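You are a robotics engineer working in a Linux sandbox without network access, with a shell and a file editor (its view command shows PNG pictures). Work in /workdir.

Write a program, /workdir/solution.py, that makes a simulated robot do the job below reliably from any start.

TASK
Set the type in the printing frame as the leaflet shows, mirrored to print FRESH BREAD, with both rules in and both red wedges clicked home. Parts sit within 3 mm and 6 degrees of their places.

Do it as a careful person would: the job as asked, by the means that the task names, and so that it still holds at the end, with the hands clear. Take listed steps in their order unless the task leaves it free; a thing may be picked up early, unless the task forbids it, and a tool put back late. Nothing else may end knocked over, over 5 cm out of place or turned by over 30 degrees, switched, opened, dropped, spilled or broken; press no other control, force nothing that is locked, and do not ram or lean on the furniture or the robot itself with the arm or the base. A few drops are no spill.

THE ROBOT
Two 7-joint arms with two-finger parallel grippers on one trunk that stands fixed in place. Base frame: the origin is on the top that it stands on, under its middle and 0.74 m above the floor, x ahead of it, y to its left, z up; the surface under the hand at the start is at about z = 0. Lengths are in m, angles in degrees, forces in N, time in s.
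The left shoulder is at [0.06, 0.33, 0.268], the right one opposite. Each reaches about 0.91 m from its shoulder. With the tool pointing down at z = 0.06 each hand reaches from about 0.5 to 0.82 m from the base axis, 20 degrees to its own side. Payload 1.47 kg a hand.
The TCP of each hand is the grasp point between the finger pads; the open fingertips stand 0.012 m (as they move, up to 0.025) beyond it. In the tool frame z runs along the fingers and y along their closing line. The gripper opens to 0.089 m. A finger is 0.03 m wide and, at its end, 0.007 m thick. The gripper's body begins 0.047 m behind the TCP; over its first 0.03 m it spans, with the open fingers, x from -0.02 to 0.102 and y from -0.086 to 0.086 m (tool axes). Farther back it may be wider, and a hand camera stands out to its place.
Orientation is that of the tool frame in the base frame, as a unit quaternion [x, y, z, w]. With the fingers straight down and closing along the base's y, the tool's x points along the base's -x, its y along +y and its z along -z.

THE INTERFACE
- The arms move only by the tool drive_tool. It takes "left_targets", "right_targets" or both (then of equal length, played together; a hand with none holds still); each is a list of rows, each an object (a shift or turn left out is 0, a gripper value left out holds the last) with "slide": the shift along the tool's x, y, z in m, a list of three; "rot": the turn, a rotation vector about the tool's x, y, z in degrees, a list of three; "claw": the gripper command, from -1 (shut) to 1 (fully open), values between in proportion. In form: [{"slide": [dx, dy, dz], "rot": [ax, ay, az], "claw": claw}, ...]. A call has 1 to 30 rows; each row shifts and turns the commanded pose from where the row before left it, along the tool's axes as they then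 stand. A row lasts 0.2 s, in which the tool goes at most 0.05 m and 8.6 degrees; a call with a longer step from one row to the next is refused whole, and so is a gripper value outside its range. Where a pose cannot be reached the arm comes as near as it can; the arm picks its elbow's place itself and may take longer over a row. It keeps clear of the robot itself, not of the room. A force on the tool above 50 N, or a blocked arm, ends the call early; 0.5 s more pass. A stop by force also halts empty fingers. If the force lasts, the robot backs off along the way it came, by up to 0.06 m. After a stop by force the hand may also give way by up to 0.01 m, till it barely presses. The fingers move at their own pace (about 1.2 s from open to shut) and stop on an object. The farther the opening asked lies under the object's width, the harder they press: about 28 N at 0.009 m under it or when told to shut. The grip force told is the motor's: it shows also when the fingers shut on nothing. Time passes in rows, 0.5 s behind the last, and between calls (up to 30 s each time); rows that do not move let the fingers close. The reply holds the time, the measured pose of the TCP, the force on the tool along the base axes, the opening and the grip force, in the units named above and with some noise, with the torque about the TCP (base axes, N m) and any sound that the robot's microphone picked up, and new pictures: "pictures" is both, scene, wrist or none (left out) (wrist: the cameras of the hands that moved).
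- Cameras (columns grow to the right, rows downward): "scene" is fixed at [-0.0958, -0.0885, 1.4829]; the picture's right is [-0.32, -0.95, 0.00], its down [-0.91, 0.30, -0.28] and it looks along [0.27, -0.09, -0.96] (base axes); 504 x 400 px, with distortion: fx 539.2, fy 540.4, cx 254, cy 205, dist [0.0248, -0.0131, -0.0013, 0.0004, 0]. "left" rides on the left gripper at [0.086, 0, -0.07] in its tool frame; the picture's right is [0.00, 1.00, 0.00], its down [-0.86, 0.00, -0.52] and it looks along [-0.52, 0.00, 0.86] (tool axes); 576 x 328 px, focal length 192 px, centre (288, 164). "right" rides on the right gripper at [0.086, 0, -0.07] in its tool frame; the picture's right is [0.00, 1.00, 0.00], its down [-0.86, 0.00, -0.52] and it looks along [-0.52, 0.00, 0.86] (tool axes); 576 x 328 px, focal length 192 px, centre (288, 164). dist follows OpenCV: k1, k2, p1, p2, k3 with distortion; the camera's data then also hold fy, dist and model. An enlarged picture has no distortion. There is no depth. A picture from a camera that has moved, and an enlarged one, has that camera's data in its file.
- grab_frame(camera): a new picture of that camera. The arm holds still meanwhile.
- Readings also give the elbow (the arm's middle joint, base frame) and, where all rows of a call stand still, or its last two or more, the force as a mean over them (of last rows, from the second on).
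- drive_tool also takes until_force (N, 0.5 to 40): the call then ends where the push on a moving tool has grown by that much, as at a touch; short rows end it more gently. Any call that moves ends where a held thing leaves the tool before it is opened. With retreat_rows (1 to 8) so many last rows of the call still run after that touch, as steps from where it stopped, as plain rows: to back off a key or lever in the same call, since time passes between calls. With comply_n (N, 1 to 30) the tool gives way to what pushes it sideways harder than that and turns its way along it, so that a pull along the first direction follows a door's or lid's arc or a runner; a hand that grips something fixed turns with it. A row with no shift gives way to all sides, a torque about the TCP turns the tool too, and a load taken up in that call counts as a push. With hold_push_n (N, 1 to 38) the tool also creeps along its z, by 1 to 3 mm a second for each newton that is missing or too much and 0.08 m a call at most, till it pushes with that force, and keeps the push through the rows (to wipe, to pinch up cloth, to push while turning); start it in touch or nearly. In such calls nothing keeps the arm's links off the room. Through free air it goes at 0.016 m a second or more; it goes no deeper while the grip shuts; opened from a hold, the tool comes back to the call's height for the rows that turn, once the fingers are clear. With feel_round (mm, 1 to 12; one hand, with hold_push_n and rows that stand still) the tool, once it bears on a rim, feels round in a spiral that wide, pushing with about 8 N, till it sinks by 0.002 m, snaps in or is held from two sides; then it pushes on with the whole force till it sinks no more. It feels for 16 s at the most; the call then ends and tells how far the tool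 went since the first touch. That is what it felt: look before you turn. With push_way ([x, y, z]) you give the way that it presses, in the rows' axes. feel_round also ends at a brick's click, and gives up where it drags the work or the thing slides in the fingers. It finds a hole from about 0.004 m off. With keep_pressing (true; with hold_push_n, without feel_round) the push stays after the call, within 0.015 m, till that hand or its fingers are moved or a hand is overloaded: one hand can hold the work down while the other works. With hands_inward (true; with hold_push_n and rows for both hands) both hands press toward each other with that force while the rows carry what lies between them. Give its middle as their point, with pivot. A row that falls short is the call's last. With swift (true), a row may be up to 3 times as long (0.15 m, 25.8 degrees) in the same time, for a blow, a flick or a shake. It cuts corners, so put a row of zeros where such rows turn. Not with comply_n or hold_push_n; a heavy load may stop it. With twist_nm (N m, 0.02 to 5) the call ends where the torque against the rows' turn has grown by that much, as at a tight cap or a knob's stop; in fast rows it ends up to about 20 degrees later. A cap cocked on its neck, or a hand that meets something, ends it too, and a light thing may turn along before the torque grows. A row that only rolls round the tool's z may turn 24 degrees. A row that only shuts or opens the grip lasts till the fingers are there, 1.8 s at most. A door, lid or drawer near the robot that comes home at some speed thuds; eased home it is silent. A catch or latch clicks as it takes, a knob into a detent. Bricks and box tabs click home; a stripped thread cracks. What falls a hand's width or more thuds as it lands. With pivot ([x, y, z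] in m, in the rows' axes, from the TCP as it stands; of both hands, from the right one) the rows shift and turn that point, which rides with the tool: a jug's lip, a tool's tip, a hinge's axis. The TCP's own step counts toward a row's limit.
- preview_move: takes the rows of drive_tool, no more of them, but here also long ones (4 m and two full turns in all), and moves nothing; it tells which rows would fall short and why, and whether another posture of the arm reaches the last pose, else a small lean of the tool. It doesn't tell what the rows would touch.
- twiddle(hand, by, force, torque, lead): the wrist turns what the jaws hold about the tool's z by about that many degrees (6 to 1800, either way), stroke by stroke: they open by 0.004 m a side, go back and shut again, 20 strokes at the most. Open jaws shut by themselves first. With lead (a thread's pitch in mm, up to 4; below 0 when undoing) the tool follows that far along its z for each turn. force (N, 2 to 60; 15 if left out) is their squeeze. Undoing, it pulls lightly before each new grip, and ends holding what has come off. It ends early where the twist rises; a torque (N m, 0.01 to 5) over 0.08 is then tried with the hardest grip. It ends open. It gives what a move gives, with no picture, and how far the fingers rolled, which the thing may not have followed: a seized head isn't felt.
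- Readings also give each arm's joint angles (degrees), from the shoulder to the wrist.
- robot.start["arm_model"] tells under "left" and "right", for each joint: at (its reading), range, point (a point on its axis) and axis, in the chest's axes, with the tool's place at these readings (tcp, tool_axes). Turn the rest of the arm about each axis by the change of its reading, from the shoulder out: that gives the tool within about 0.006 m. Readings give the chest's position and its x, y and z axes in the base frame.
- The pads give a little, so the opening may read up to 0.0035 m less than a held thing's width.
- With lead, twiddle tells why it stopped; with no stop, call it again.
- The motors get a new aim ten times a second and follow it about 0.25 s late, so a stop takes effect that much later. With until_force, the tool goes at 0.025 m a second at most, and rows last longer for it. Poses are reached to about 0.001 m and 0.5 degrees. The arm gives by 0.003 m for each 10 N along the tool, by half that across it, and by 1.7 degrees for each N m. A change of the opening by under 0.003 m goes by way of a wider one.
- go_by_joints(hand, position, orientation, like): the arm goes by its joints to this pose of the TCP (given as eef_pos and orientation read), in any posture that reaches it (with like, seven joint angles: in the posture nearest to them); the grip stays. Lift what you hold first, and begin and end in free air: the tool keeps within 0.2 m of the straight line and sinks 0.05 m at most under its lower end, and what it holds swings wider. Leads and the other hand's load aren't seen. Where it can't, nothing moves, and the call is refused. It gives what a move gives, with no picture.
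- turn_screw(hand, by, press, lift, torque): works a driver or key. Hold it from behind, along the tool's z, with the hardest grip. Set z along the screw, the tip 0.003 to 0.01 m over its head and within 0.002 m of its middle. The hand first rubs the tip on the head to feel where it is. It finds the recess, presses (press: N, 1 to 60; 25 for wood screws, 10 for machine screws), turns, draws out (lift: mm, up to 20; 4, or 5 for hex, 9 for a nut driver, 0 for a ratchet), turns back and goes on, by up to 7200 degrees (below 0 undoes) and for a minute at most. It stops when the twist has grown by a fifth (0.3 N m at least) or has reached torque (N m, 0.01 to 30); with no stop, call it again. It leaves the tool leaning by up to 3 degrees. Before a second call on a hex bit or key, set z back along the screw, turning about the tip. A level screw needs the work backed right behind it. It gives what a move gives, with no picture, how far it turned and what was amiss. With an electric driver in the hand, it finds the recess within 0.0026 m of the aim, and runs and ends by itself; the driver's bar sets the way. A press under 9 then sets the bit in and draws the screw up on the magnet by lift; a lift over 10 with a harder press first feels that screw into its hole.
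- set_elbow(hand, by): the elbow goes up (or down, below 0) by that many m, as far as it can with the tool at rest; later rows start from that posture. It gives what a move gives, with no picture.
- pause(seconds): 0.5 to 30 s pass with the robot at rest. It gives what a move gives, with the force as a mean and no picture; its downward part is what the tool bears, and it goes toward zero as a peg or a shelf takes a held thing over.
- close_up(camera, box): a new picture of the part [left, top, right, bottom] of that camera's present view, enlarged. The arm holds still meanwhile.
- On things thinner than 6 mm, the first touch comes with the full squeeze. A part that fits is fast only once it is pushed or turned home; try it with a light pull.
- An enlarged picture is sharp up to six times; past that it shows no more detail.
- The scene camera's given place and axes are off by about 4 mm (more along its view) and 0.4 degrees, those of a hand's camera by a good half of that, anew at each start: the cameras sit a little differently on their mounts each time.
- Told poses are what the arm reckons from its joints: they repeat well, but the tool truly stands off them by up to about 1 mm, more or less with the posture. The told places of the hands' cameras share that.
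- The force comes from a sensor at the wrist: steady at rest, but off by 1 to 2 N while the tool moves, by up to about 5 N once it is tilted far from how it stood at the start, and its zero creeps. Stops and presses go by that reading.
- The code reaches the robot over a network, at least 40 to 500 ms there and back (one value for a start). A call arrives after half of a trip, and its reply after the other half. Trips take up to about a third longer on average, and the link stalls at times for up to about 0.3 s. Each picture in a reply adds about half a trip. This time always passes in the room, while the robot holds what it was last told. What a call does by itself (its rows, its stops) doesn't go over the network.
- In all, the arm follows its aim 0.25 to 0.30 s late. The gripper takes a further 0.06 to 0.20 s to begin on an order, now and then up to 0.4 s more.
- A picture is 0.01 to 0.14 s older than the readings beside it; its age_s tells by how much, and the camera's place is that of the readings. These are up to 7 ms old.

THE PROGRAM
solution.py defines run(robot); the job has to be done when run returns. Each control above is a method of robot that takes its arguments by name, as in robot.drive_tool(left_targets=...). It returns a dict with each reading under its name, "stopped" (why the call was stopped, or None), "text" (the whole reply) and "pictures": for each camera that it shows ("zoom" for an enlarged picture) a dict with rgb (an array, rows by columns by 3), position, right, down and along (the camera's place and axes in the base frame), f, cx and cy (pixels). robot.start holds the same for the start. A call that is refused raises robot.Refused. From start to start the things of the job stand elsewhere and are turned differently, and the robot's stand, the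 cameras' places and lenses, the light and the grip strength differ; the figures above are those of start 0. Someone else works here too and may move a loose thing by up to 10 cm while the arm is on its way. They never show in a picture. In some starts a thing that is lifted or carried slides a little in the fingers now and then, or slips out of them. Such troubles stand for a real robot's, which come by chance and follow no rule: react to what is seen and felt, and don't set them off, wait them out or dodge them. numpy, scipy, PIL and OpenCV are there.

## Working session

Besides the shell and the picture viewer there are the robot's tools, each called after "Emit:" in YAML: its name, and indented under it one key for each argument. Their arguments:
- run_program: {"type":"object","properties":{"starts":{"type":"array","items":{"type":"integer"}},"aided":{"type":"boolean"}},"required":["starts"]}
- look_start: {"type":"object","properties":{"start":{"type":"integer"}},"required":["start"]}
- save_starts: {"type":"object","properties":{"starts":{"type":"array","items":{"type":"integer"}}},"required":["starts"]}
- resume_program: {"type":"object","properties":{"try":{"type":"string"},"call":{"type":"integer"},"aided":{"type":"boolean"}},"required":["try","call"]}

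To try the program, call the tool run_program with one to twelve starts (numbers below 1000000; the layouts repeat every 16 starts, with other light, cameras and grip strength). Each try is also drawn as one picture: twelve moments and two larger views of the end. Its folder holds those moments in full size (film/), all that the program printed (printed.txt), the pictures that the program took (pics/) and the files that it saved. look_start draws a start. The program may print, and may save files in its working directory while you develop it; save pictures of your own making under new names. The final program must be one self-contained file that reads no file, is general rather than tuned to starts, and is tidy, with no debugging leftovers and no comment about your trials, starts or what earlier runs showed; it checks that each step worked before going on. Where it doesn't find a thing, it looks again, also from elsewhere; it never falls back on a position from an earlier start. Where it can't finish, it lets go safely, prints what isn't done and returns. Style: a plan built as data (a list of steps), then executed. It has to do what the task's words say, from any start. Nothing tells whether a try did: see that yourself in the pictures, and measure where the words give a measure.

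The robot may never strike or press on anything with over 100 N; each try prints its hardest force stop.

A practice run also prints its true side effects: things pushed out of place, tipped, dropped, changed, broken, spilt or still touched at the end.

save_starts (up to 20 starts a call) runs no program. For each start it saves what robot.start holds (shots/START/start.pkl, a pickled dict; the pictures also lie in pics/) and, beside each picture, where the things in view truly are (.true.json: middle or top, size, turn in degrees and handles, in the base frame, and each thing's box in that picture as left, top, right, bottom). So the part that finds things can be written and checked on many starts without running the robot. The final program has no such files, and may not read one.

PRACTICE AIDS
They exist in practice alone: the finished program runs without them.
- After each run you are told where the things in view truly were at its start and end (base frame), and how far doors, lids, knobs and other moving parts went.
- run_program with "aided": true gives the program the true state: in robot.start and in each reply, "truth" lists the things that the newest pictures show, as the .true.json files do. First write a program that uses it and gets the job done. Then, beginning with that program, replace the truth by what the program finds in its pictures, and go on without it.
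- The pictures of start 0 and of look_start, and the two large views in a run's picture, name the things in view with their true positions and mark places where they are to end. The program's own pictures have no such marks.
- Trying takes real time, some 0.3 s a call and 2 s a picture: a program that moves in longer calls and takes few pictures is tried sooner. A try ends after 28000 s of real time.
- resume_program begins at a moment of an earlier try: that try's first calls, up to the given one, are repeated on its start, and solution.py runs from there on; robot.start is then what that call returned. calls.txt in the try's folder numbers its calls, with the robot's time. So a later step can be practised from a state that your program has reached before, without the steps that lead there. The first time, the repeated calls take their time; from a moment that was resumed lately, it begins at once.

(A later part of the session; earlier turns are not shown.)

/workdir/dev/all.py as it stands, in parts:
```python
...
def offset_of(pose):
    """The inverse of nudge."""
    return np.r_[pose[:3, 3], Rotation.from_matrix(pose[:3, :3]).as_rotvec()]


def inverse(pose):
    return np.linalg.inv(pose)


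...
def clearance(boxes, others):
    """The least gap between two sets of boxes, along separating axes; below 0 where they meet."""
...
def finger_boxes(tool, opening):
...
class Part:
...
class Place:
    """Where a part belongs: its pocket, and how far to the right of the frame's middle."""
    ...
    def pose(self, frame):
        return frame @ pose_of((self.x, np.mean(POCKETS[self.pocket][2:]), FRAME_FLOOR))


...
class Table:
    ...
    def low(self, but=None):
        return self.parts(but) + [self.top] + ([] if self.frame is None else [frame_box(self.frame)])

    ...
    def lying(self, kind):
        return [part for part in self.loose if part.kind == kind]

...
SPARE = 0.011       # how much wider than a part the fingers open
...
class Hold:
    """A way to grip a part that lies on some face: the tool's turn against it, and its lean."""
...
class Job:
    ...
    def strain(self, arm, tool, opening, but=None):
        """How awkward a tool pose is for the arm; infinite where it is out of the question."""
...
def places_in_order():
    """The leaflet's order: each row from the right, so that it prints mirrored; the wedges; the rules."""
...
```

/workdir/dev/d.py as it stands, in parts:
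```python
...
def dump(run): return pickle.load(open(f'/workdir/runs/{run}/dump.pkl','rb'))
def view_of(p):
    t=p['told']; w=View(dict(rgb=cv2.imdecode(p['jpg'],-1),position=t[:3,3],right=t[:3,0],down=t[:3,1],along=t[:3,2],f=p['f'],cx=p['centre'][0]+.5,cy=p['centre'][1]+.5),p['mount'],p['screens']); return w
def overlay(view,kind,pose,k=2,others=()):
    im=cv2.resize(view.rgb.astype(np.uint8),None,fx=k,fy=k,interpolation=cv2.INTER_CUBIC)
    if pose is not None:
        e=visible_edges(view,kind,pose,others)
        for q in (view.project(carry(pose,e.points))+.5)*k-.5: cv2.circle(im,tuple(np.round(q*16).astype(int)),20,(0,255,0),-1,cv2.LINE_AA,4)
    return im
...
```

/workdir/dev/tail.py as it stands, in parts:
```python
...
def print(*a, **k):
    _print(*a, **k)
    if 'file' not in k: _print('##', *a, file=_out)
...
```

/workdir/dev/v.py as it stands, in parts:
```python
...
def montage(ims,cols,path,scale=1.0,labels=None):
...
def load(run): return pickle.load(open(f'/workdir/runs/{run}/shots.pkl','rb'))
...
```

Emit:
run_program:
  starts: [18,20]
  aided: true

```text
start 18: the program ran to its end; ended at 1467 s after 987 calls; force stops 0; side effects: none; picture: runs/018_start18/film.png
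truly, at the start (base frame, m): letter f block middle [0.442, -0.614, 0.016], turned -6.0 degrees; letter r block middle [0.295, -0.358, 0.012], turned 142.0 degrees; letter e block middle [0.446, -0.327, 0.012], turned 170.0 degrees; letter s block middle [0.133, -0.006, 0.012], turned 89.0 degrees; letter h block middle [0.521, -0.441, 0.012], turned 164.0 degrees; letter b block middle [0.306, -0.543, 0.016], turned -49.0 degrees; letter r block middle [0.516, -0.567, 0.015], turned -44.0 degrees; letter e block middle [0.291, 0.175, 0.016], turned 91.0 degrees; letter a block middle [0.291, 0.073, 0.016], turned -3.0 degrees; letter d block middle [0.191, 0.152, 0.016], turned 128.0 degrees; line rule middle [0.416, -0.034, 0.012], turned 2.0 degrees; line rule middle [0.475, -0.199, 0.012], turned -121.0 degrees; locking wedge middle [0.236, -0.365, 0.011], turned -87.0 degrees; locking wedge middle [0.079, 0.091, 0.011], turned 20.0 degrees; leaflet middle [0.663, -0.221, 0.133], turned -91.0 degrees; letter p block middle [0.355, -0.453, 0.016], turned -173.0 degrees
truly, at the end (base frame, m): letter f block middle [0.338, -0.269, 0.02], turned -90.0 degrees; letter r block middle [0.338, -0.24, 0.02], turned -90.0 degrees; letter e block middle [0.337, -0.209, 0.02], turned -90.0 degrees; letter s block middle [0.338, -0.18, 0.02], turned -90.0 degrees; letter h block middle [0.337, -0.15, 0.02], turned -90.0 degrees; letter b block middle [0.283, -0.271, 0.02], turned -90.0 degrees; letter r block middle [0.283, -0.24, 0.02], turned -90.0 degrees; letter e block middle [0.283, -0.21, 0.02], turned -90.0 degrees; letter a block middle [0.282, -0.179, 0.02], turned -90.0 degrees; letter d block middle [0.283, -0.146, 0.02], turned -90.0 degrees; line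 rule middle [0.38, -0.206, 0.02], turned -90.0 degrees; line rule middle [0.24, -0.206, 0.02], turned 90.0 degrees; locking wedge middle [0.337, -0.124, 0.019], turned -90.0 degrees; locking wedge middle [0.283, -0.12, 0.018], turned 90.0 degrees; type tray middle [0.358, -0.524, 0.006], turned -89.0 degrees; letter p block middle [0.357, -0.452, 0.016], turned -172.0 degrees
Trouble with the F in the far row: the F slipped out of the fingers.
Trouble with the S in the far row: the S slipped out of the fingers.
Trouble with the H in the far row: the H slipped out of the fingers.
Trouble with the B in the near row: the B slipped out of the fingers.
Trouble with the B in the near row: the B sits too deep in the fingers.
Trouble with the A in the near row: the A slipped out of the fingers.
Trouble with the D in the near row: the D slipped out of the fingers.
Trouble with the wedge in the far row: the wedge slipped out of the fingers.
Trouble with the wedge in the far row: the wedge slipped out of the fingers.
Trouble with the rule in the far slot: the rule slipped out of the fingers.
Trouble with the rule in the far slot: the rule slipped out of the fingers.
FRESH BREAD is set and locked.

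start 20: the program ran to its end; ended at 494 s after 380 calls; force stops 0; side effects: none; picture: runs/018_start20/film.png
truly, at the start (base frame, m): letter f block middle [0.307, -0.39, 0.016], turned 120.0 degrees; letter r block middle [0.381, -0.402, 0.016], turned 153.0 degrees; letter e block middle [0.125, -0.193, 0.012], turned -3.0 degrees; letter s block middle [0.154, 0.071, 0.012], turned 35.0 degrees; letter h block middle [0.351, -0.162, 0.012], turned -19.0 degrees; letter b block middle [0.331, -0.505, 0.012], turned 150.0 degrees; letter r block middle [0.422, -0.32, 0.016], turned 114.0 degrees; letter e block middle [0.305, 0.351, 0.016], turned 107.0 degrees; letter a block middle [0.371, 0.343, 0.016], turned -173.0 degrees; letter d block middle [0.482, 0.075, 0.012], turned -161.0 degrees; line rule middle [0.46, -0.066, 0.012], turned -73.0 degrees; line rule middle [0.11, -0.088, 0.012], turned -21.0 degrees; locking wedge middle [0.519, -0.262, 0.011], turned -168.0 degrees; locking wedge middle [0.134, 0.131, 0.011], turned -171.0 degrees; leaflet middle [0.64, -0.007, 0.133], turned -87.0 degrees; printed proof pad middle [0.64, -0.42, 0.003], turned -95.0 degrees
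truly, at the end (base frame, m): letter f block middle [0.337, -0.069, 0.02], turned -90.0 degrees; letter r block middle [0.381, -0.402, 0.016], turned 153.0 degrees; letter e block middle [0.125, -0.193, 0.012], turned -3.0 degrees; letter s block middle [0.33, 0.023, 0.026], turned -82.0 degrees; letter h block middle [0.351, -0.162, 0.012], turned -19.0 degrees; letter b block middle [0.331, -0.505, 0.012], turned 150.0 degrees; letter r block middle [0.337, -0.039, 0.02], turned -90.0 degrees; letter e block middle [0.336, -0.009, 0.02], turned -90.0 degrees; letter a block middle [0.371, 0.342, 0.016], turned -173.0 degrees; letter d block middle [0.482, 0.075, 0.012], turned -161.0 degrees; line rule middle [0.46, -0.066, 0.012], turned -73.0 degrees; line rule middle [0.11, -0.088, 0.012], turned -21.0 degrees; locking wedge middle [0.519, -0.262, 0.011], turned -168.0 degrees; locking wedge middle [0.134, 0.131, 0.011], turned -171.0 degrees; type tray middle [0.264, 0.328, 0.006], turned -85.0 degrees; type tray middle [0.355, -0.325, 0.006], turned -90.0 degrees
Trouble with the F in the far row: the F slipped out of the fingers.
Trouble with the R in the far row: the R slipped out of the fingers.
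Trouble with the E in the far row: the E slipped out of the fingers.
Trouble with the S in the far row: the S slipped out of the fingers.
Trouble with the S in the far row: the S is out of reach.
Trouble with the S in the far row: the S is out of reach.
Trouble with the S in the far row: the S is out of reach.
Trouble with the S in the far row: the S is out of reach.
Trouble with the S in the far row: the S is out of reach.
Trouble with the S in the far row: the S is out of reach.
Trouble with the S in the far row: the S is out of reach.
Trouble with the S in the far row: the S is out of reach.
Trouble with the S in the far row: the S is out of reach.
Cannot set the S in the far row: the S is out of reach.
Not done: set the S in the far row; set the H in the far row; set the B in the near row; set the R in the near row; set the E in the near row; set the A in the near row; set the D in the near row; set the wedge in the far row; set the wedge in the near row; set the rule in the far slot; set the rule in the near slot; check the whole frame; take the hands away.
```

```bash
cd /workdir/runs; for r in 018_start18 018_start20; do echo == $r; grep -e DROP -e '##' -e fallen -e '> pick' -e 'sketch' -e put_down -e HIGH -e heard $r/log.txt | cut -c1-250 | awk '!s[$0]++'; done | head -130
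```

```text
== 018_start18
> pick (Move(0.5 right Hold(kind='F', face='foot', turn=180, pitch=0) <0.4448 -0.6154 0.0033 y-6.1 t0.0> <0.3387 -0.2692 0.0080 y-89.7 t0.0>)) t=96 cpu=12 sw [19, 1]
DROP F <0.4441 -0.4586 0.0766 y143.5 t179.6> frame-local [259.27 131.67  76.6 ]
## Trouble with the F in the far row: the F slipped out of the fingers.
> pick (Move(0.5 right Hold(kind='F', face='foot', turn=180, pitch=0) <0.4432 -0.5145 0.0029 y-26.7 t0.0> <0.3387 -0.2692 0.0080 y-89.7 t0.0>)) t=121 cpu=13 sw [19, 19]
> pick (Move(0.3 right Hold(kind='R', face='foot', turn=0, pitch=0) <0.2941 -0.3597 -0.0032 y142.4 t0.0> <0.3386 -0.2398 0.0080 y-89.7 t0.0>)) t=149 cpu=14 sw [19, 3]
> pick (Move(0.2 right Hold(kind='E', face='foot', turn=0, pitch=0) <0.4494 -0.3301 -0.0025 y170.4 t0.0> <0.3384 -0.2092 0.0080 y-89.7 t0.0>)) t=194 cpu=15 sw [19, 30]
> pick (Move(3.7 right Hold(kind='S', face='foot', turn=90, pitch=0) <0.1318 -0.0077 -0.0024 y89.4 t0.0> <0.1700 -0.0600 0.0000 y-0.0 t0.0>)) t=223 cpu=16 sw [19, 25]
> put_down (right, <0.1700 -0.0600 0.0000 y-0.0 t0.0>) t=234 cpu=16 sw [19, 21]
DROP S <0.1497 -0.0276 0.0775 y143.6 t179.7> frame-local [-173.32 -160.38   77.5 ]
## Trouble with the S in the far row: the S slipped out of the fingers.
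> pick (Move(6.9 right Hold(kind='S', face='foot', turn=90, pitch=-12) <0.1171 -0.0308 -0.0015 y53.4 t0.0> <0.1700 -0.0600 0.0000 y45.0 t0.0>)) t=245 cpu=17 sw [19, 10]
> put_down (right, <0.1700 -0.0600 0.0000 y45.0 t0.0>) t=258 cpu=17 sw [19, 13]
> pick (Move(0.6 right Hold(kind='S', face='foot', turn=180, pitch=0) <0.1700 -0.0600 0.0000 y45.0 t0.0> <0.3383 -0.1797 0.0080 y-89.7 t0.0>)) t=267 cpu=17 sw [19, 8]
> pick (Move(2.7 right Hold(kind='H', face='foot', turn=90, pitch=0) <0.5230 -0.4422 -0.0023 y164.4 t0.0> <0.3800 -0.3600 0.0000 y-0.0 t0.0>)) t=297 cpu=19 sw [19, 7]
> put_down (right, <0.3800 -0.3600 0.0000 y-0.0 t0.0>) t=310 cpu=19 sw [19, 10]
DROP H <0.4113 -0.3741 0.0774 y125.4 t179.7> frame-local [174.59  99.33  77.4 ]
## Trouble with the H in the far row: the H slipped out of the fingers.
> pick (Move(0.8 right Hold(kind='H', face='foot', turn=180, pitch=0) <0.4183 -0.3781 -0.0013 y44.3 t0.0> <0.3381 -0.1496 0.0080 y-89.7 t0.0>)) t=322 cpu=19 sw [19, 21]
> pick (Move(0.5 right Hold(kind='B', face='foot', turn=180, pitch=0) <0.3061 -0.5484 -0.0011 y-48.7 t0.0> <0.2841 -0.2718 0.0080 y-89.7 t0.0>)) t=353 cpu=20 sw [19, 10]
DROP B <0.3044 -0.3011 0.0774 y96.0 t179.6> frame-local [101.01  -7.17  77.4 ]
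## Trouble with the B in the near row: the B slipped out of the fingers.
> pick (Move(2.2 right Hold(kind='B', face='foot', turn=0, pitch=0) <0.3357 -0.3397 -0.0005 y-82.9 t12.1> <0.2841 -0.2718 0.0080 y-89.7 t0.0>)) t=374 cpu=21 sw [19, 18]
    sketch B [105] {'height': 0.0005} 0.964 foot <0.3360 -0.3407 -0.0002 y-84.2 t11.1>
## Trouble with the B in the near row: the B sits too deep in the fingers.
> put_down (right, <0.1700 -0.2100 0.0000 y-90.0 t0.0>) t=390 cpu=22 sw [19, 36]
> pick (Move(3.7 right Hold(kind='B', face='foot', turn=0, pitch=-12) <0.1712 -0.2099 -0.0003 y-89.3 t0.0> <0.2841 -0.2718 0.0080 y-89.7 t0.0>)) t=414 cpu=23 sw [19, 33]
> pick (Move(1.7 right Hold(kind='R', face='foot', turn=180, pitch=0) <0.5204 -0.5688 0.0016 y-42.9 t9.0> <0.2839 -0.2402 0.0080 y-89.7 t0.0>)) t=440 cpu=23 sw [19, 10]
    sketch R [117] {'height': 0.0005} 0.973 foot <0.5175 -0.5676 0.0020 y-42.9 t9.0>
> pick (Move(1.1 right Hold(kind='E', face='foot', turn=180, pitch=0) <0.2888 0.1776 0.0004 y91.9 t3.5> <0.2837 -0.2097 0.0080 y-89.7 t0.0>)) t=470 cpu=24 sw [19, 7]
> pick (Move(0.9 left Hold(kind='A', face='foot', turn=180, pitch=0) <0.2887 0.0750 -0.0008 y-3.1 t6.5> <0.2836 -0.1784 0.0080 y-89.7 t0.0>)) t=509 cpu=24 sw [19, 19]
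DROP A <0.2876 -0.1610 0.0773 y96.2 t179.8> frame-local [-39.18 -23.21  77.3 ]
## Trouble with the A in the near row: the A slipped out of the fingers.
> pick (Move(3.8 left Hold(kind='A', face='foot', turn=180, pitch=-12) <0.2907 -0.1422 0.0151 y-68.3 t18.7> <0.2836 -0.1784 0.0080 y-89.7 t0.0>)) t=544 cpu=25 sw [124, 19]
    sketch A [132] {'height': 0.0005} 0.985 foot <0.2907 -0.1422 0.0153 y-68.5 t18.8>
> pick (Move(1.1 left Hold(kind='D', face='foot', turn=0, pitch=0) <0.1892 0.1522 0.0013 y128.7 t0.0> <0.2834 -0.1460 0.0080 y-89.7 t0.0>)) t=582 cpu=26 sw [18, 19]
DROP D <0.2838 -0.1319 0.0775 y-95.5 t179.8> frame-local [-68.3  -26.85  77.5 ]
## Trouble with the D in the near row: the D slipped out of the fingers.
> pick (Move(4.7 left Hold(kind='D', face='foot', turn=180, pitch=12) <0.2833 -0.1165 0.0196 y-102.8 t32.9> <0.2834 -0.1460 0.0080 y-89.7 t0.0>)) t=610 cpu=27 sw [78, 19]
    sketch D [141] {'height': 0.0005} 0.963 foot <0.2827 -0.1160 0.0198 y-102.9 t32.8>
> pick (Move(3.8 right Hold(kind='wedge', face='foot', turn=0, pitch=-12) <0.2385 -0.3666 0.0000 y93.4 t0.0> <0.3380 -0.1238 0.0080 y-89.7 t0.0>)) t=646 cpu=28 sw [19, 19]
DROP wedge <0.3231 -0.2770 0.0795 y-178.1 t168.2> frame-local [77.02 11.66 79.5 ]
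## Trouble with the wedge in the far row: the wedge slipped out of the fingers.
    fallen wedge [148, 149, 150, 151] 0.958 left side <0.3188 -0.3007 0.0185 y-148.5 t0.8> | left side 0.958 t1, left side 0.941 t1, left side 0.940 t1, left side 0.931 t4, top 0.911 t2, top 0.911 t2, foot 0.908 t1
> pick (Move(0.3 right Hold(kind='wedge', face='left side', turn=0, pitch=0) <0.3099 -0.3061 0.0284 y-148.5 t90.0> <0.3200 -0.3496 0.0100 y90.0 t90.0>)) t=709 cpu=57 sw [5, 1]
    sketch wedge [152] {'height': 0.0005} 0.953 left side <0.3190 -0.3001 0.0187 y-148.1 t0.5>
> put_down (right, <0.3200 -0.3496 0.0100 y90.0 t90.0>) t=747 cpu=57 sw [5, 14]
> pick (Move(8.3 left Hold(kind='wedge', face='foot', turn=180, pitch=12) <0.0783 0.0900 -0.0021 y-159.1 t0.0> <0.3380 -0.1238 0.0080 y-89.7 t0.0>)) t=763 cpu=57 sw [5, 6]
DROP wedge <0.3383 -0.1113 0.0779 y90.3 t167.7> frame-local [-88.6   27.76  77.9 ]
    fallen wedge [155, 156, 157, 158] 0.967 left side <0.3066 -0.1112 0.0199 y-95.6 t1.9> | left side 0.967 t2, left side 0.965 t5, left side 0.965 t1, left side 0.964 t5, top 0.957 t1, top 0.957 t1, foot 0.957 t7
> pick (Move(0.1 left Hold(kind='wedge', face='left side', turn=180, pitch=0) <0.3056 -0.1215 0.0298 y-95.6 t90.0> <0.2900 -0.0403 0.0100 y-90.0 t90.0>)) t=846 cpu=92 sw [28, 4]
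    sketch wedge [159] {'height': 0.0005} 0.988 left side <0.3068 -0.1114 0.0200 y-95.9 t2.0>
> put_down (left, <0.2900 -0.0403 0.0100 y-90.0 t90.0>) t=863 cpu=92 sw [5, 4]
> pick (Move(12.4 right Hold(kind='wedge', face='right side', turn=180, pitch=-30) <0.3200 -0.3496 0.0100 y-90.0 t90.0> <0.3800 -0.3600 0.0000 y135.0 t0.0>)) t=877 cpu=92 sw [27, 4]
    sketch wedge [160] {'height': 0.0005} 0.987 left side <0.3204 -0.3613 0.0002 y89.8 t1.2>
> put_down (right, <0.3800 -0.3600 0.0000 y135.0 t0.0>) t=888 cpu=92 sw [27, 10]
> pick (Move(0.2 right Hold(kind='wedge', face='foot', turn=0, pitch=0) <0.3800 -0.3600 0.0000 y135.0 t0.0> <0.3380 -0.1238 0.0080 y-89.7 t0.0>)) t=905 cpu=93 sw [27, 16]
    drive 7 {'until_force': 4} <0.3374 -0.1165 0.0462 y-89.8 t179.4> F [-1.7, -2.0, -0.3] w 0.036 row 6 (right hand): TOUCH ['heard: snap']
> pick (Move(12.0 right Hold(kind='wedge', face='left side', turn=0, pitch=-30) <0.2900 -0.0403 0.0100 y-90.0 t90.0> <0.2300 -0.0300 0.0000 y-0.0 t0.0>)) t=935 cpu=93 sw [27, 47]
    sketch wedge [166] {'height': 0.0005} 0.939 left side <0.2896 -0.0317 0.0007 y-90.8 t2.7>
> put_down (right, <0.2300 -0.0300 0.0000 y-0.0 t0.0>) t=946 cpu=93 sw [27, 51]
> pick (Move(0.2 left Hold(kind='wedge', face='foot', turn=180, pitch=0) <0.2300 -0.0300 0.0000 y-0.0 t0.0> <0.2832 -0.1196 0.0080 y-89.7 t0.0>)) t=971 cpu=94 sw [27, 19]
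> pick (Move(0.2 left Hold(kind='rule', face='foot', turn=180, pitch=0) <0.4172 -0.0346 0.0012 y2.3 t0.0> <0.3810 -0.2057 0.0080 y-89.7 t0.0>)) t=1009 cpu=94 sw [38, 19]
DROP rule <0.4090 -0.1086 0.0863 y141.6 t179.9> frame-local [-90.92  98.47  86.3 ]
## Trouble with the rule in the far slot: the rule slipped out of the fingers.
    fallen rule [175, 176, 177, 178] 0.959 near end <0.4442 -0.0410 -0.0012 y-20.6 t0.5> | near end 0.959 t1, near end 0.958 t2, near end 0.848 t6, near end 0.847 t5, near end 0.552 t12, near end 0.501 t2, foot 0.260 t1
> pick (Move(0.3 right Hold(kind='rule', face='foot', turn=0, pitch=0) <0.4776 -0.1991 0.0008 y-120.4 t0.0> <0.3810 -0.2057 0.0080 y-89.7 t0.0>)) t=1070 cpu=104 sw [27, 130]
DROP rule <0.4290 -0.2009 0.0856 y-105.2 t179.7> frame-local [  1.49 117.97  85.6 ]
    fallen rule [186, 187, 188] 0.968 near end <0.4793 -0.2107 -0.0006 y66.0 t0.3> | near end 0.968 t0, near end 0.968 t0, near end 0.867 t2, near end 0.867 t8, foot 0.579 t29, foot 0.579 t29, foot 0.442 t14
> pick (Move(12.1 right Hold(kind='rule', face='far end', turn=180, pitch=-30) <0.4481 -0.0305 0.0048 y130.4 t90.0> <0.4512 -0.0900 0.0801 y-0.0 t90.0>)) t=1124 cpu=111 sw [27, 15]
    sketch rule [189] {'height': 0.0005} 0.983 near end <0.4442 -0.0406 -0.0011 y-20.7 t0.1>
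> put_down (right, <0.4512 -0.0900 0.0801 y-0.0 t90.0>) t=1142 cpu=111 sw [27, 28]
    HIGH CARRY 0.1412034285714286 [ 38.11   0.47   0.08 121.  ] -> [29.74  0.44  0.14 60.26]
> pick (Move(12.2 right Hold(kind='rule', face='far end', turn=180, pitch=-30) <0.4691 -0.2061 0.0054 y-142.9 t90.0> <0.4512 -0.1800 0.0801 y-0.0 t90.0>)) t=1155 cpu=111 sw [27, 35]
    sketch rule [190] {'height': 0.0005} 0.985 near end <0.4793 -0.2112 -0.0004 y65.8 t0.5>
> put_down (right, <0.4512 -0.1800 0.0801 y-0.0 t90.0>) t=1172 cpu=112 sw [27, 98]
    HIGH CARRY 0.1412034285714286 [  14.41    0.43    0.08 -128.45] -> [18.45  0.4   0.14 71.55]
> pick (Move(0.1 right Hold(kind='rule', face='left side', turn=180, pitch=0) <0.4512 -0.0900 0.0801 y-0.0 t90.0> <0.4512 -0.1200 0.0801 y-0.0 t90.0>)) t=1189 cpu=136 sw [27, 1]
    sketch rule [191] {'height': 0.0005} 0.965 left side <0.4359 -0.0902 -0.0003 y-0.2 t0.9>
> put_down (right, <0.4512 -0.1200 0.0801 y-0.0 t90.0>) t=1226 cpu=136 sw [27, 74]
    HIGH CARRY 0.226856 [ 32.48   0.45   0.23 -33.05] -> [ 28.93   0.43   0.23 -28.93]
> pick (Move(0.1 right Hold(kind='rule', face='left side', turn=180, pitch=0) <0.4512 -0.1800 0.0801 y-0.0 t90.0> <0.4479 -0.3221 0.0801 y45.0 t90.0>)) t=1239 cpu=160 sw [27, 14]
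    sketch rule [192] {'height': 0.0005} 0.788 left side <0.4398 -0.1855 0.0001 y-2.7 t1.2>
> put_down (right, <0.4479 -0.3221 0.0801 y45.0 t90.0>) t=1274 cpu=160 sw [27, 57]
    HIGH CARRY 0.226812 [ 20.96   0.41   0.23 -23.59] -> [ 0.    0.38  0.23 45.  ]
> pick (Move(12.1 left Hold(kind='rule', face='right side', turn=180, pitch=-30) <0.4512 -0.1200 0.0801 y180.0 t90.0> <0.4700 0.0300 0.0000 y-0.0 t0.0>)) t=1289 cpu=161 sw [27, 14]
    sketch rule [193] {'height': 0.0005} 0.938 left side <0.4385 -0.1234 0.0003 y-2.2 t0.9>
> put_down (left, <0.4700 0.0300 0.0000 y-0.0 t0.0>) t=1306 cpu=161 sw [4, 14]
    HIGH CARRY 0.2006 [ -51.2     0.58    0.2  -131.39] -> [-41.57   0.45   0.07  41.57]
> pick (Move(0.2 left Hold(kind='rule', face='foot', turn=180, pitch=0) <0.4700 0.0300 0.0000 y-0.0 t0.0> <0.3810 -0.2057 0.0080 y-89.7 t0.0>)) t=1330 cpu=162 sw [28, 14]
> pick (Move(13.1 right Hold(kind='rule', face='left side', turn=0, pitch=-30) <0.4479 -0.3221 0.0801 y45.0 t90.0> <0.1700 -0.1800 0.0000 y90.0 t0.0>)) t=1369 cpu=163 sw [16, 14]
    sketch rule [199] {'height': 0.0005} 0.847 left side <0.4395 -0.3316 0.0004 y46.2 t0.9>
> put_down (right, <0.1700 -0.1800 0.0000 y90.0 t0.0>) t=1382 cpu=164 sw [16, 44]
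    HIGH CARRY 0.2011 [  -1.8     0.37    0.2  -132.09] -> [  63.62    0.25    0.07 -153.62]
> pick (Move(1.6 right Hold(kind='rule', face='foot', turn=0, pitch=0) <0.1700 -0.1800 0.0000 y-90.0 t0.0> <0.2411 -0.2065 0.0080 y-89.7 t0.0>)) t=1401 cpu=164 sw [16, 28]
## FRESH BREAD is set and locked.
== 018_start20
> pick (Move(0.2 right Hold(kind='F', face='foot', turn=0, pitch=0) <0.3045 -0.3901 0.0007 y119.2 t0.0> <0.3377 -0.0694 0.0080 y-90.1 t0.0>)) t=146 cpu=17 sw [18, 11]
DROP F <0.3618 -0.2884 0.0766 y177.1 t179.8> frame-local [288.28  52.02  76.6 ]
## Trouble with the F in the far row: the F slipped out of the fingers.
> pick (Move(3.1 right Hold(kind='F', face='foot', turn=0, pitch=-12) <0.3556 -0.3025 0.0019 y171.4 t0.0> <0.3377 -0.0694 0.0080 y-90.1 t0.0>)) t=168 cpu=18 sw [18, 40]
> pick (Move(0.3 right Hold(kind='R', face='foot', turn=0, pitch=0) <0.4225 -0.3234 0.0014 y114.1 t0.0> <0.3378 -0.0399 0.0080 y-90.1 t0.0>)) t=206 cpu=19 sw [18, 16]
DROP R <0.3943 -0.1315 0.0770 y-144.3 t180.0> frame-local [131.3   84.12  77.  ]
## Trouble with the R in the far row: the R slipped out of the fingers.
> pick (Move(0.1 right Hold(kind='R', face='foot', turn=0, pitch=0) <0.4322 -0.1394 0.0001 y-153.9 t0.0> <0.3378 -0.0399 0.0080 y-90.1 t0.0>)) t=238 cpu=20 sw [18, 73]
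> pick (Move(1.4 left Hold(kind='E', face='foot', turn=180, pitch=0) <0.3034 0.3544 0.0018 y105.3 t7.1> <0.3378 -0.0094 0.0080 y-90.1 t0.0>)) t=280 cpu=21 sw [18, 20]
DROP E <0.3710 0.2240 0.0764 y-156.6 t179.7> frame-local [-224.14   59.92   76.4 ]
## Trouble with the E in the far row: the E slipped out of the fingers.
> pick (Move(0.1 left Hold(kind='E', face='foot', turn=180, pitch=0) <0.3719 0.2674 0.0040 y26.7 t0.0> <0.3378 -0.0094 0.0080 y-90.1 t0.0>)) t=305 cpu=22 sw [38, 20]
> pick (Move(1.2 left Hold(kind='S', face='foot', turn=180, pitch=0) <0.1530 0.0713 -0.0017 y34.7 t0.0> <0.3379 0.0202 0.0080 y-90.1 t0.0>)) t=350 cpu=23 sw [59, 20]
DROP S <0.3378 0.0215 0.0764 y90.0 t179.3> frame-local [-21.55  27.23  76.4 ]
## Trouble with the S in the far row: the S slipped out of the fingers.
## Trouble with the S in the far row: the S is out of reach.
## Cannot set the S in the far row: the S is out of reach.
## Not done: set the S in the far row; set the H in the far row; set the B in the near row; set the R in the near row; set the E in the near row; set the A in the near row; set the D in the near row; set the wedge in the far row; set the wedge in the
```

View /workdir/runs/018_start20/film.png

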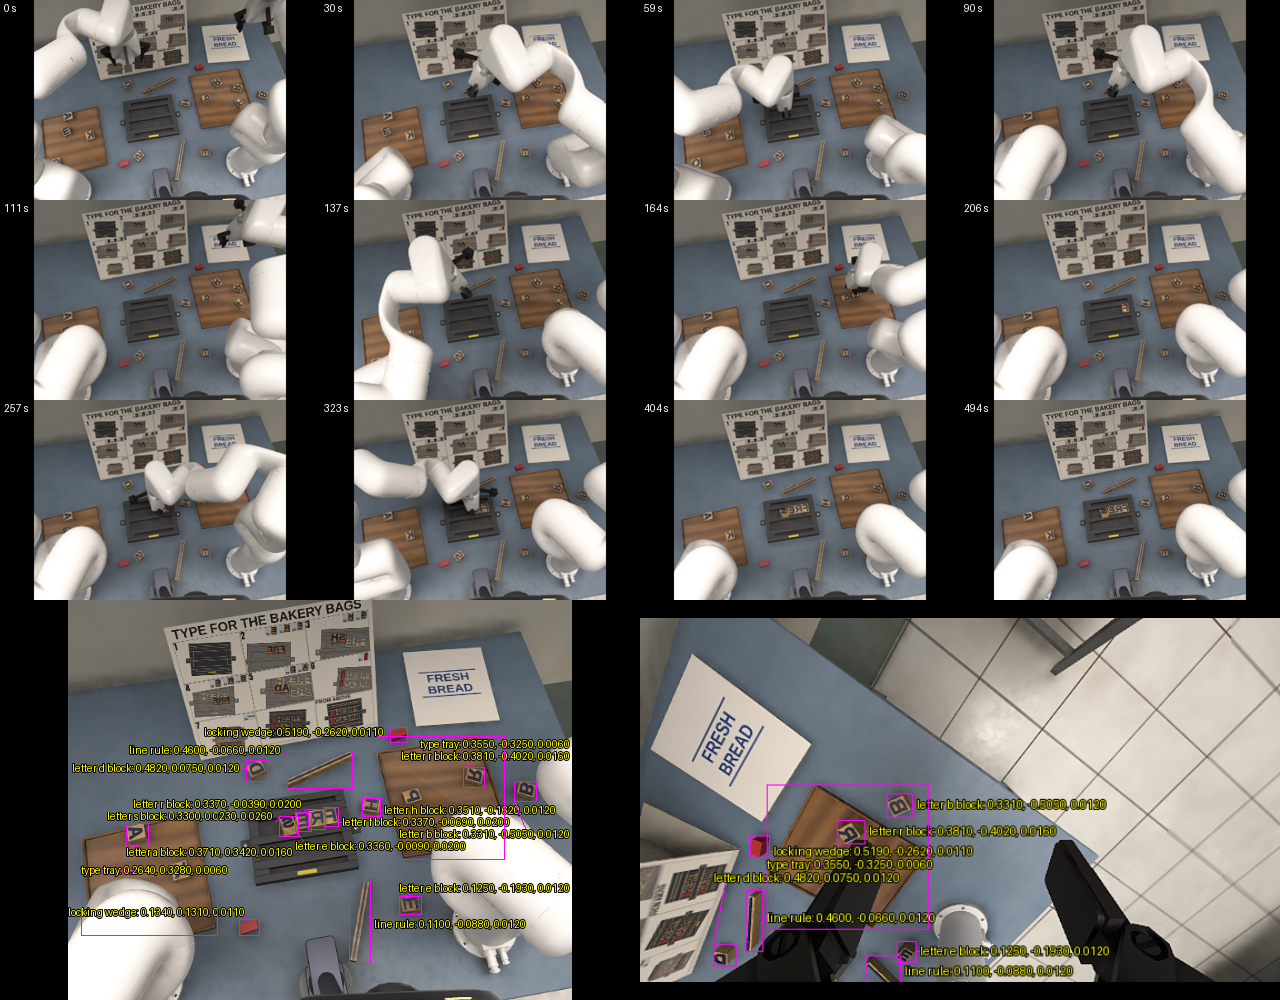

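```bash
cd /workdir/dev; awk '/DROP S/{p=1} p' ../runs/018_start20/log.txt | cut -c1-200 | head -14; cat > t29.py <<'E'
from d import *
import sys,time
class R:
    start=pickle.load(open('/workdir/shots/4/start.pkl','rb'))
    Refused=KeyError
def job_of(run):
    D=dump(run); job=Job(R(),places_in_order()); T=job.table
    T.frame,T.leaflet=D['frame'],D['leaflet']; T.loose=[Part(k,p) for k,p in D['loose']]
    T.set={Place(k,po,x):Part(k,p) for k,po,x,p in D['set']}
    T.views=[view_of(p) for p in D['pics'] if p['who'][0]=='scan']
    return job,D
if __name__=='__main__':
    job,D=job_of('018_start20'); T=job.table
    S=T.lying('S')[0]; print(offset_of(inverse(T.frame)@S.pose)*np.r_[1000,1000,1000,57.3,57.3,57.3])
    for turn in (0,90,180,270):
        for pitch in (0,-12,12,-24,24):
            h=Hold('S','foot',turn,pitch); f=[x for sp in (-0.004,SPARE) for x in finger_boxes(S.pose@h.tool,h.width+sp)]
            print(turn,pitch,'%.1f'%(1000*clearance(f,T.low(S))),[round(job.strain(a,S.pose@h.tool,h.width+SPARE,S),1) for a in job.arms])
    n=len(D['pics']); w=[view_of(D['pics'][i]) for i in range(n) if D['pics'][i]['who'][1]=='identify'][-4:]
    v.montage([overlay(x,'S',S.pose) for x in w],2,'/tmp/a.png',0.6,[0,1,2,3])
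E
python3 t29.py
```

```text
DROP S <0.3378 0.0215 0.0764 y90.0 t179.3> frame-local [-21.55  27.23  76.4 ]
## Trouble with the S in the far row: the S slipped out of the fingers.
> find_parts ([0.34 0.02 0.08]) t=372 cpu=23 sw [50, 20]
  < identify (right, type, [0.34 0.02 0.01]) -> Part(S <0.3260 0.0229 0.0156 y-80.9 t24.1>)
  < identify (right, type, [ 0.36 -0.11  0.  ]) -> None
## Trouble with the S in the far row: the S is out of reach.
> find_parts ([0.33 0.02 0.02]) t=391 cpu=23 sw [7, 18]
  < identify (right, type, [0.33 0.02 0.01]) -> Part(S <0.3262 0.0227 0.0156 y-80.9 t24.1>)
  < identify (right, type, [ 0.36 -0.11  0.  ]) -> None
> examine (type, [0.23 0.   0.01]) t=397 cpu=24 sw [7, 76]
## Trouble with the S in the far row: the S is out of reach.
> find_parts ([0.33 0.02 0.02]) t=404 cpu=24 sw [7, 16]
  < identify (right, type, [0.33 0.02 0.01]) -> Part(S <0.3263 0.0227 0.0156 y-80.9 t24.1>)
  < identify (right, type, [ 0.36 -0.11  0.  ]) -> None
[-22.82  15.49  15.41 -23.99   1.8    8.38]
0 0 -4.4 [inf, inf]
0 -12 -4.2 [inf, inf]
0 12 -5.6 [inf, inf]
0 -24 -5.4 [inf, inf]
0 24 -6.7 [inf, inf]
90 0 -10.1 [inf, inf]
90 -12 -6.9 [inf, inf]
90 12 -9.5 [inf, inf]
90 -24 -3.4 [inf, inf]
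90 24 -9.2 [inf, inf]
180 0 -4.4 [inf, inf]
180 -12 -5.6 [inf, inf]
180 12 -4.2 [inf, inf]
180 -24 -6.7 [inf, inf]
180 24 -5.4 [inf, inf]
270 0 -10.1 [inf, inf]
270 -12 -9.5 [inf, inf]
270 12 -6.9 [inf, inf]
270 -24 -9.2 [inf, inf]
270 24 -3.4 [inf, inf]
```

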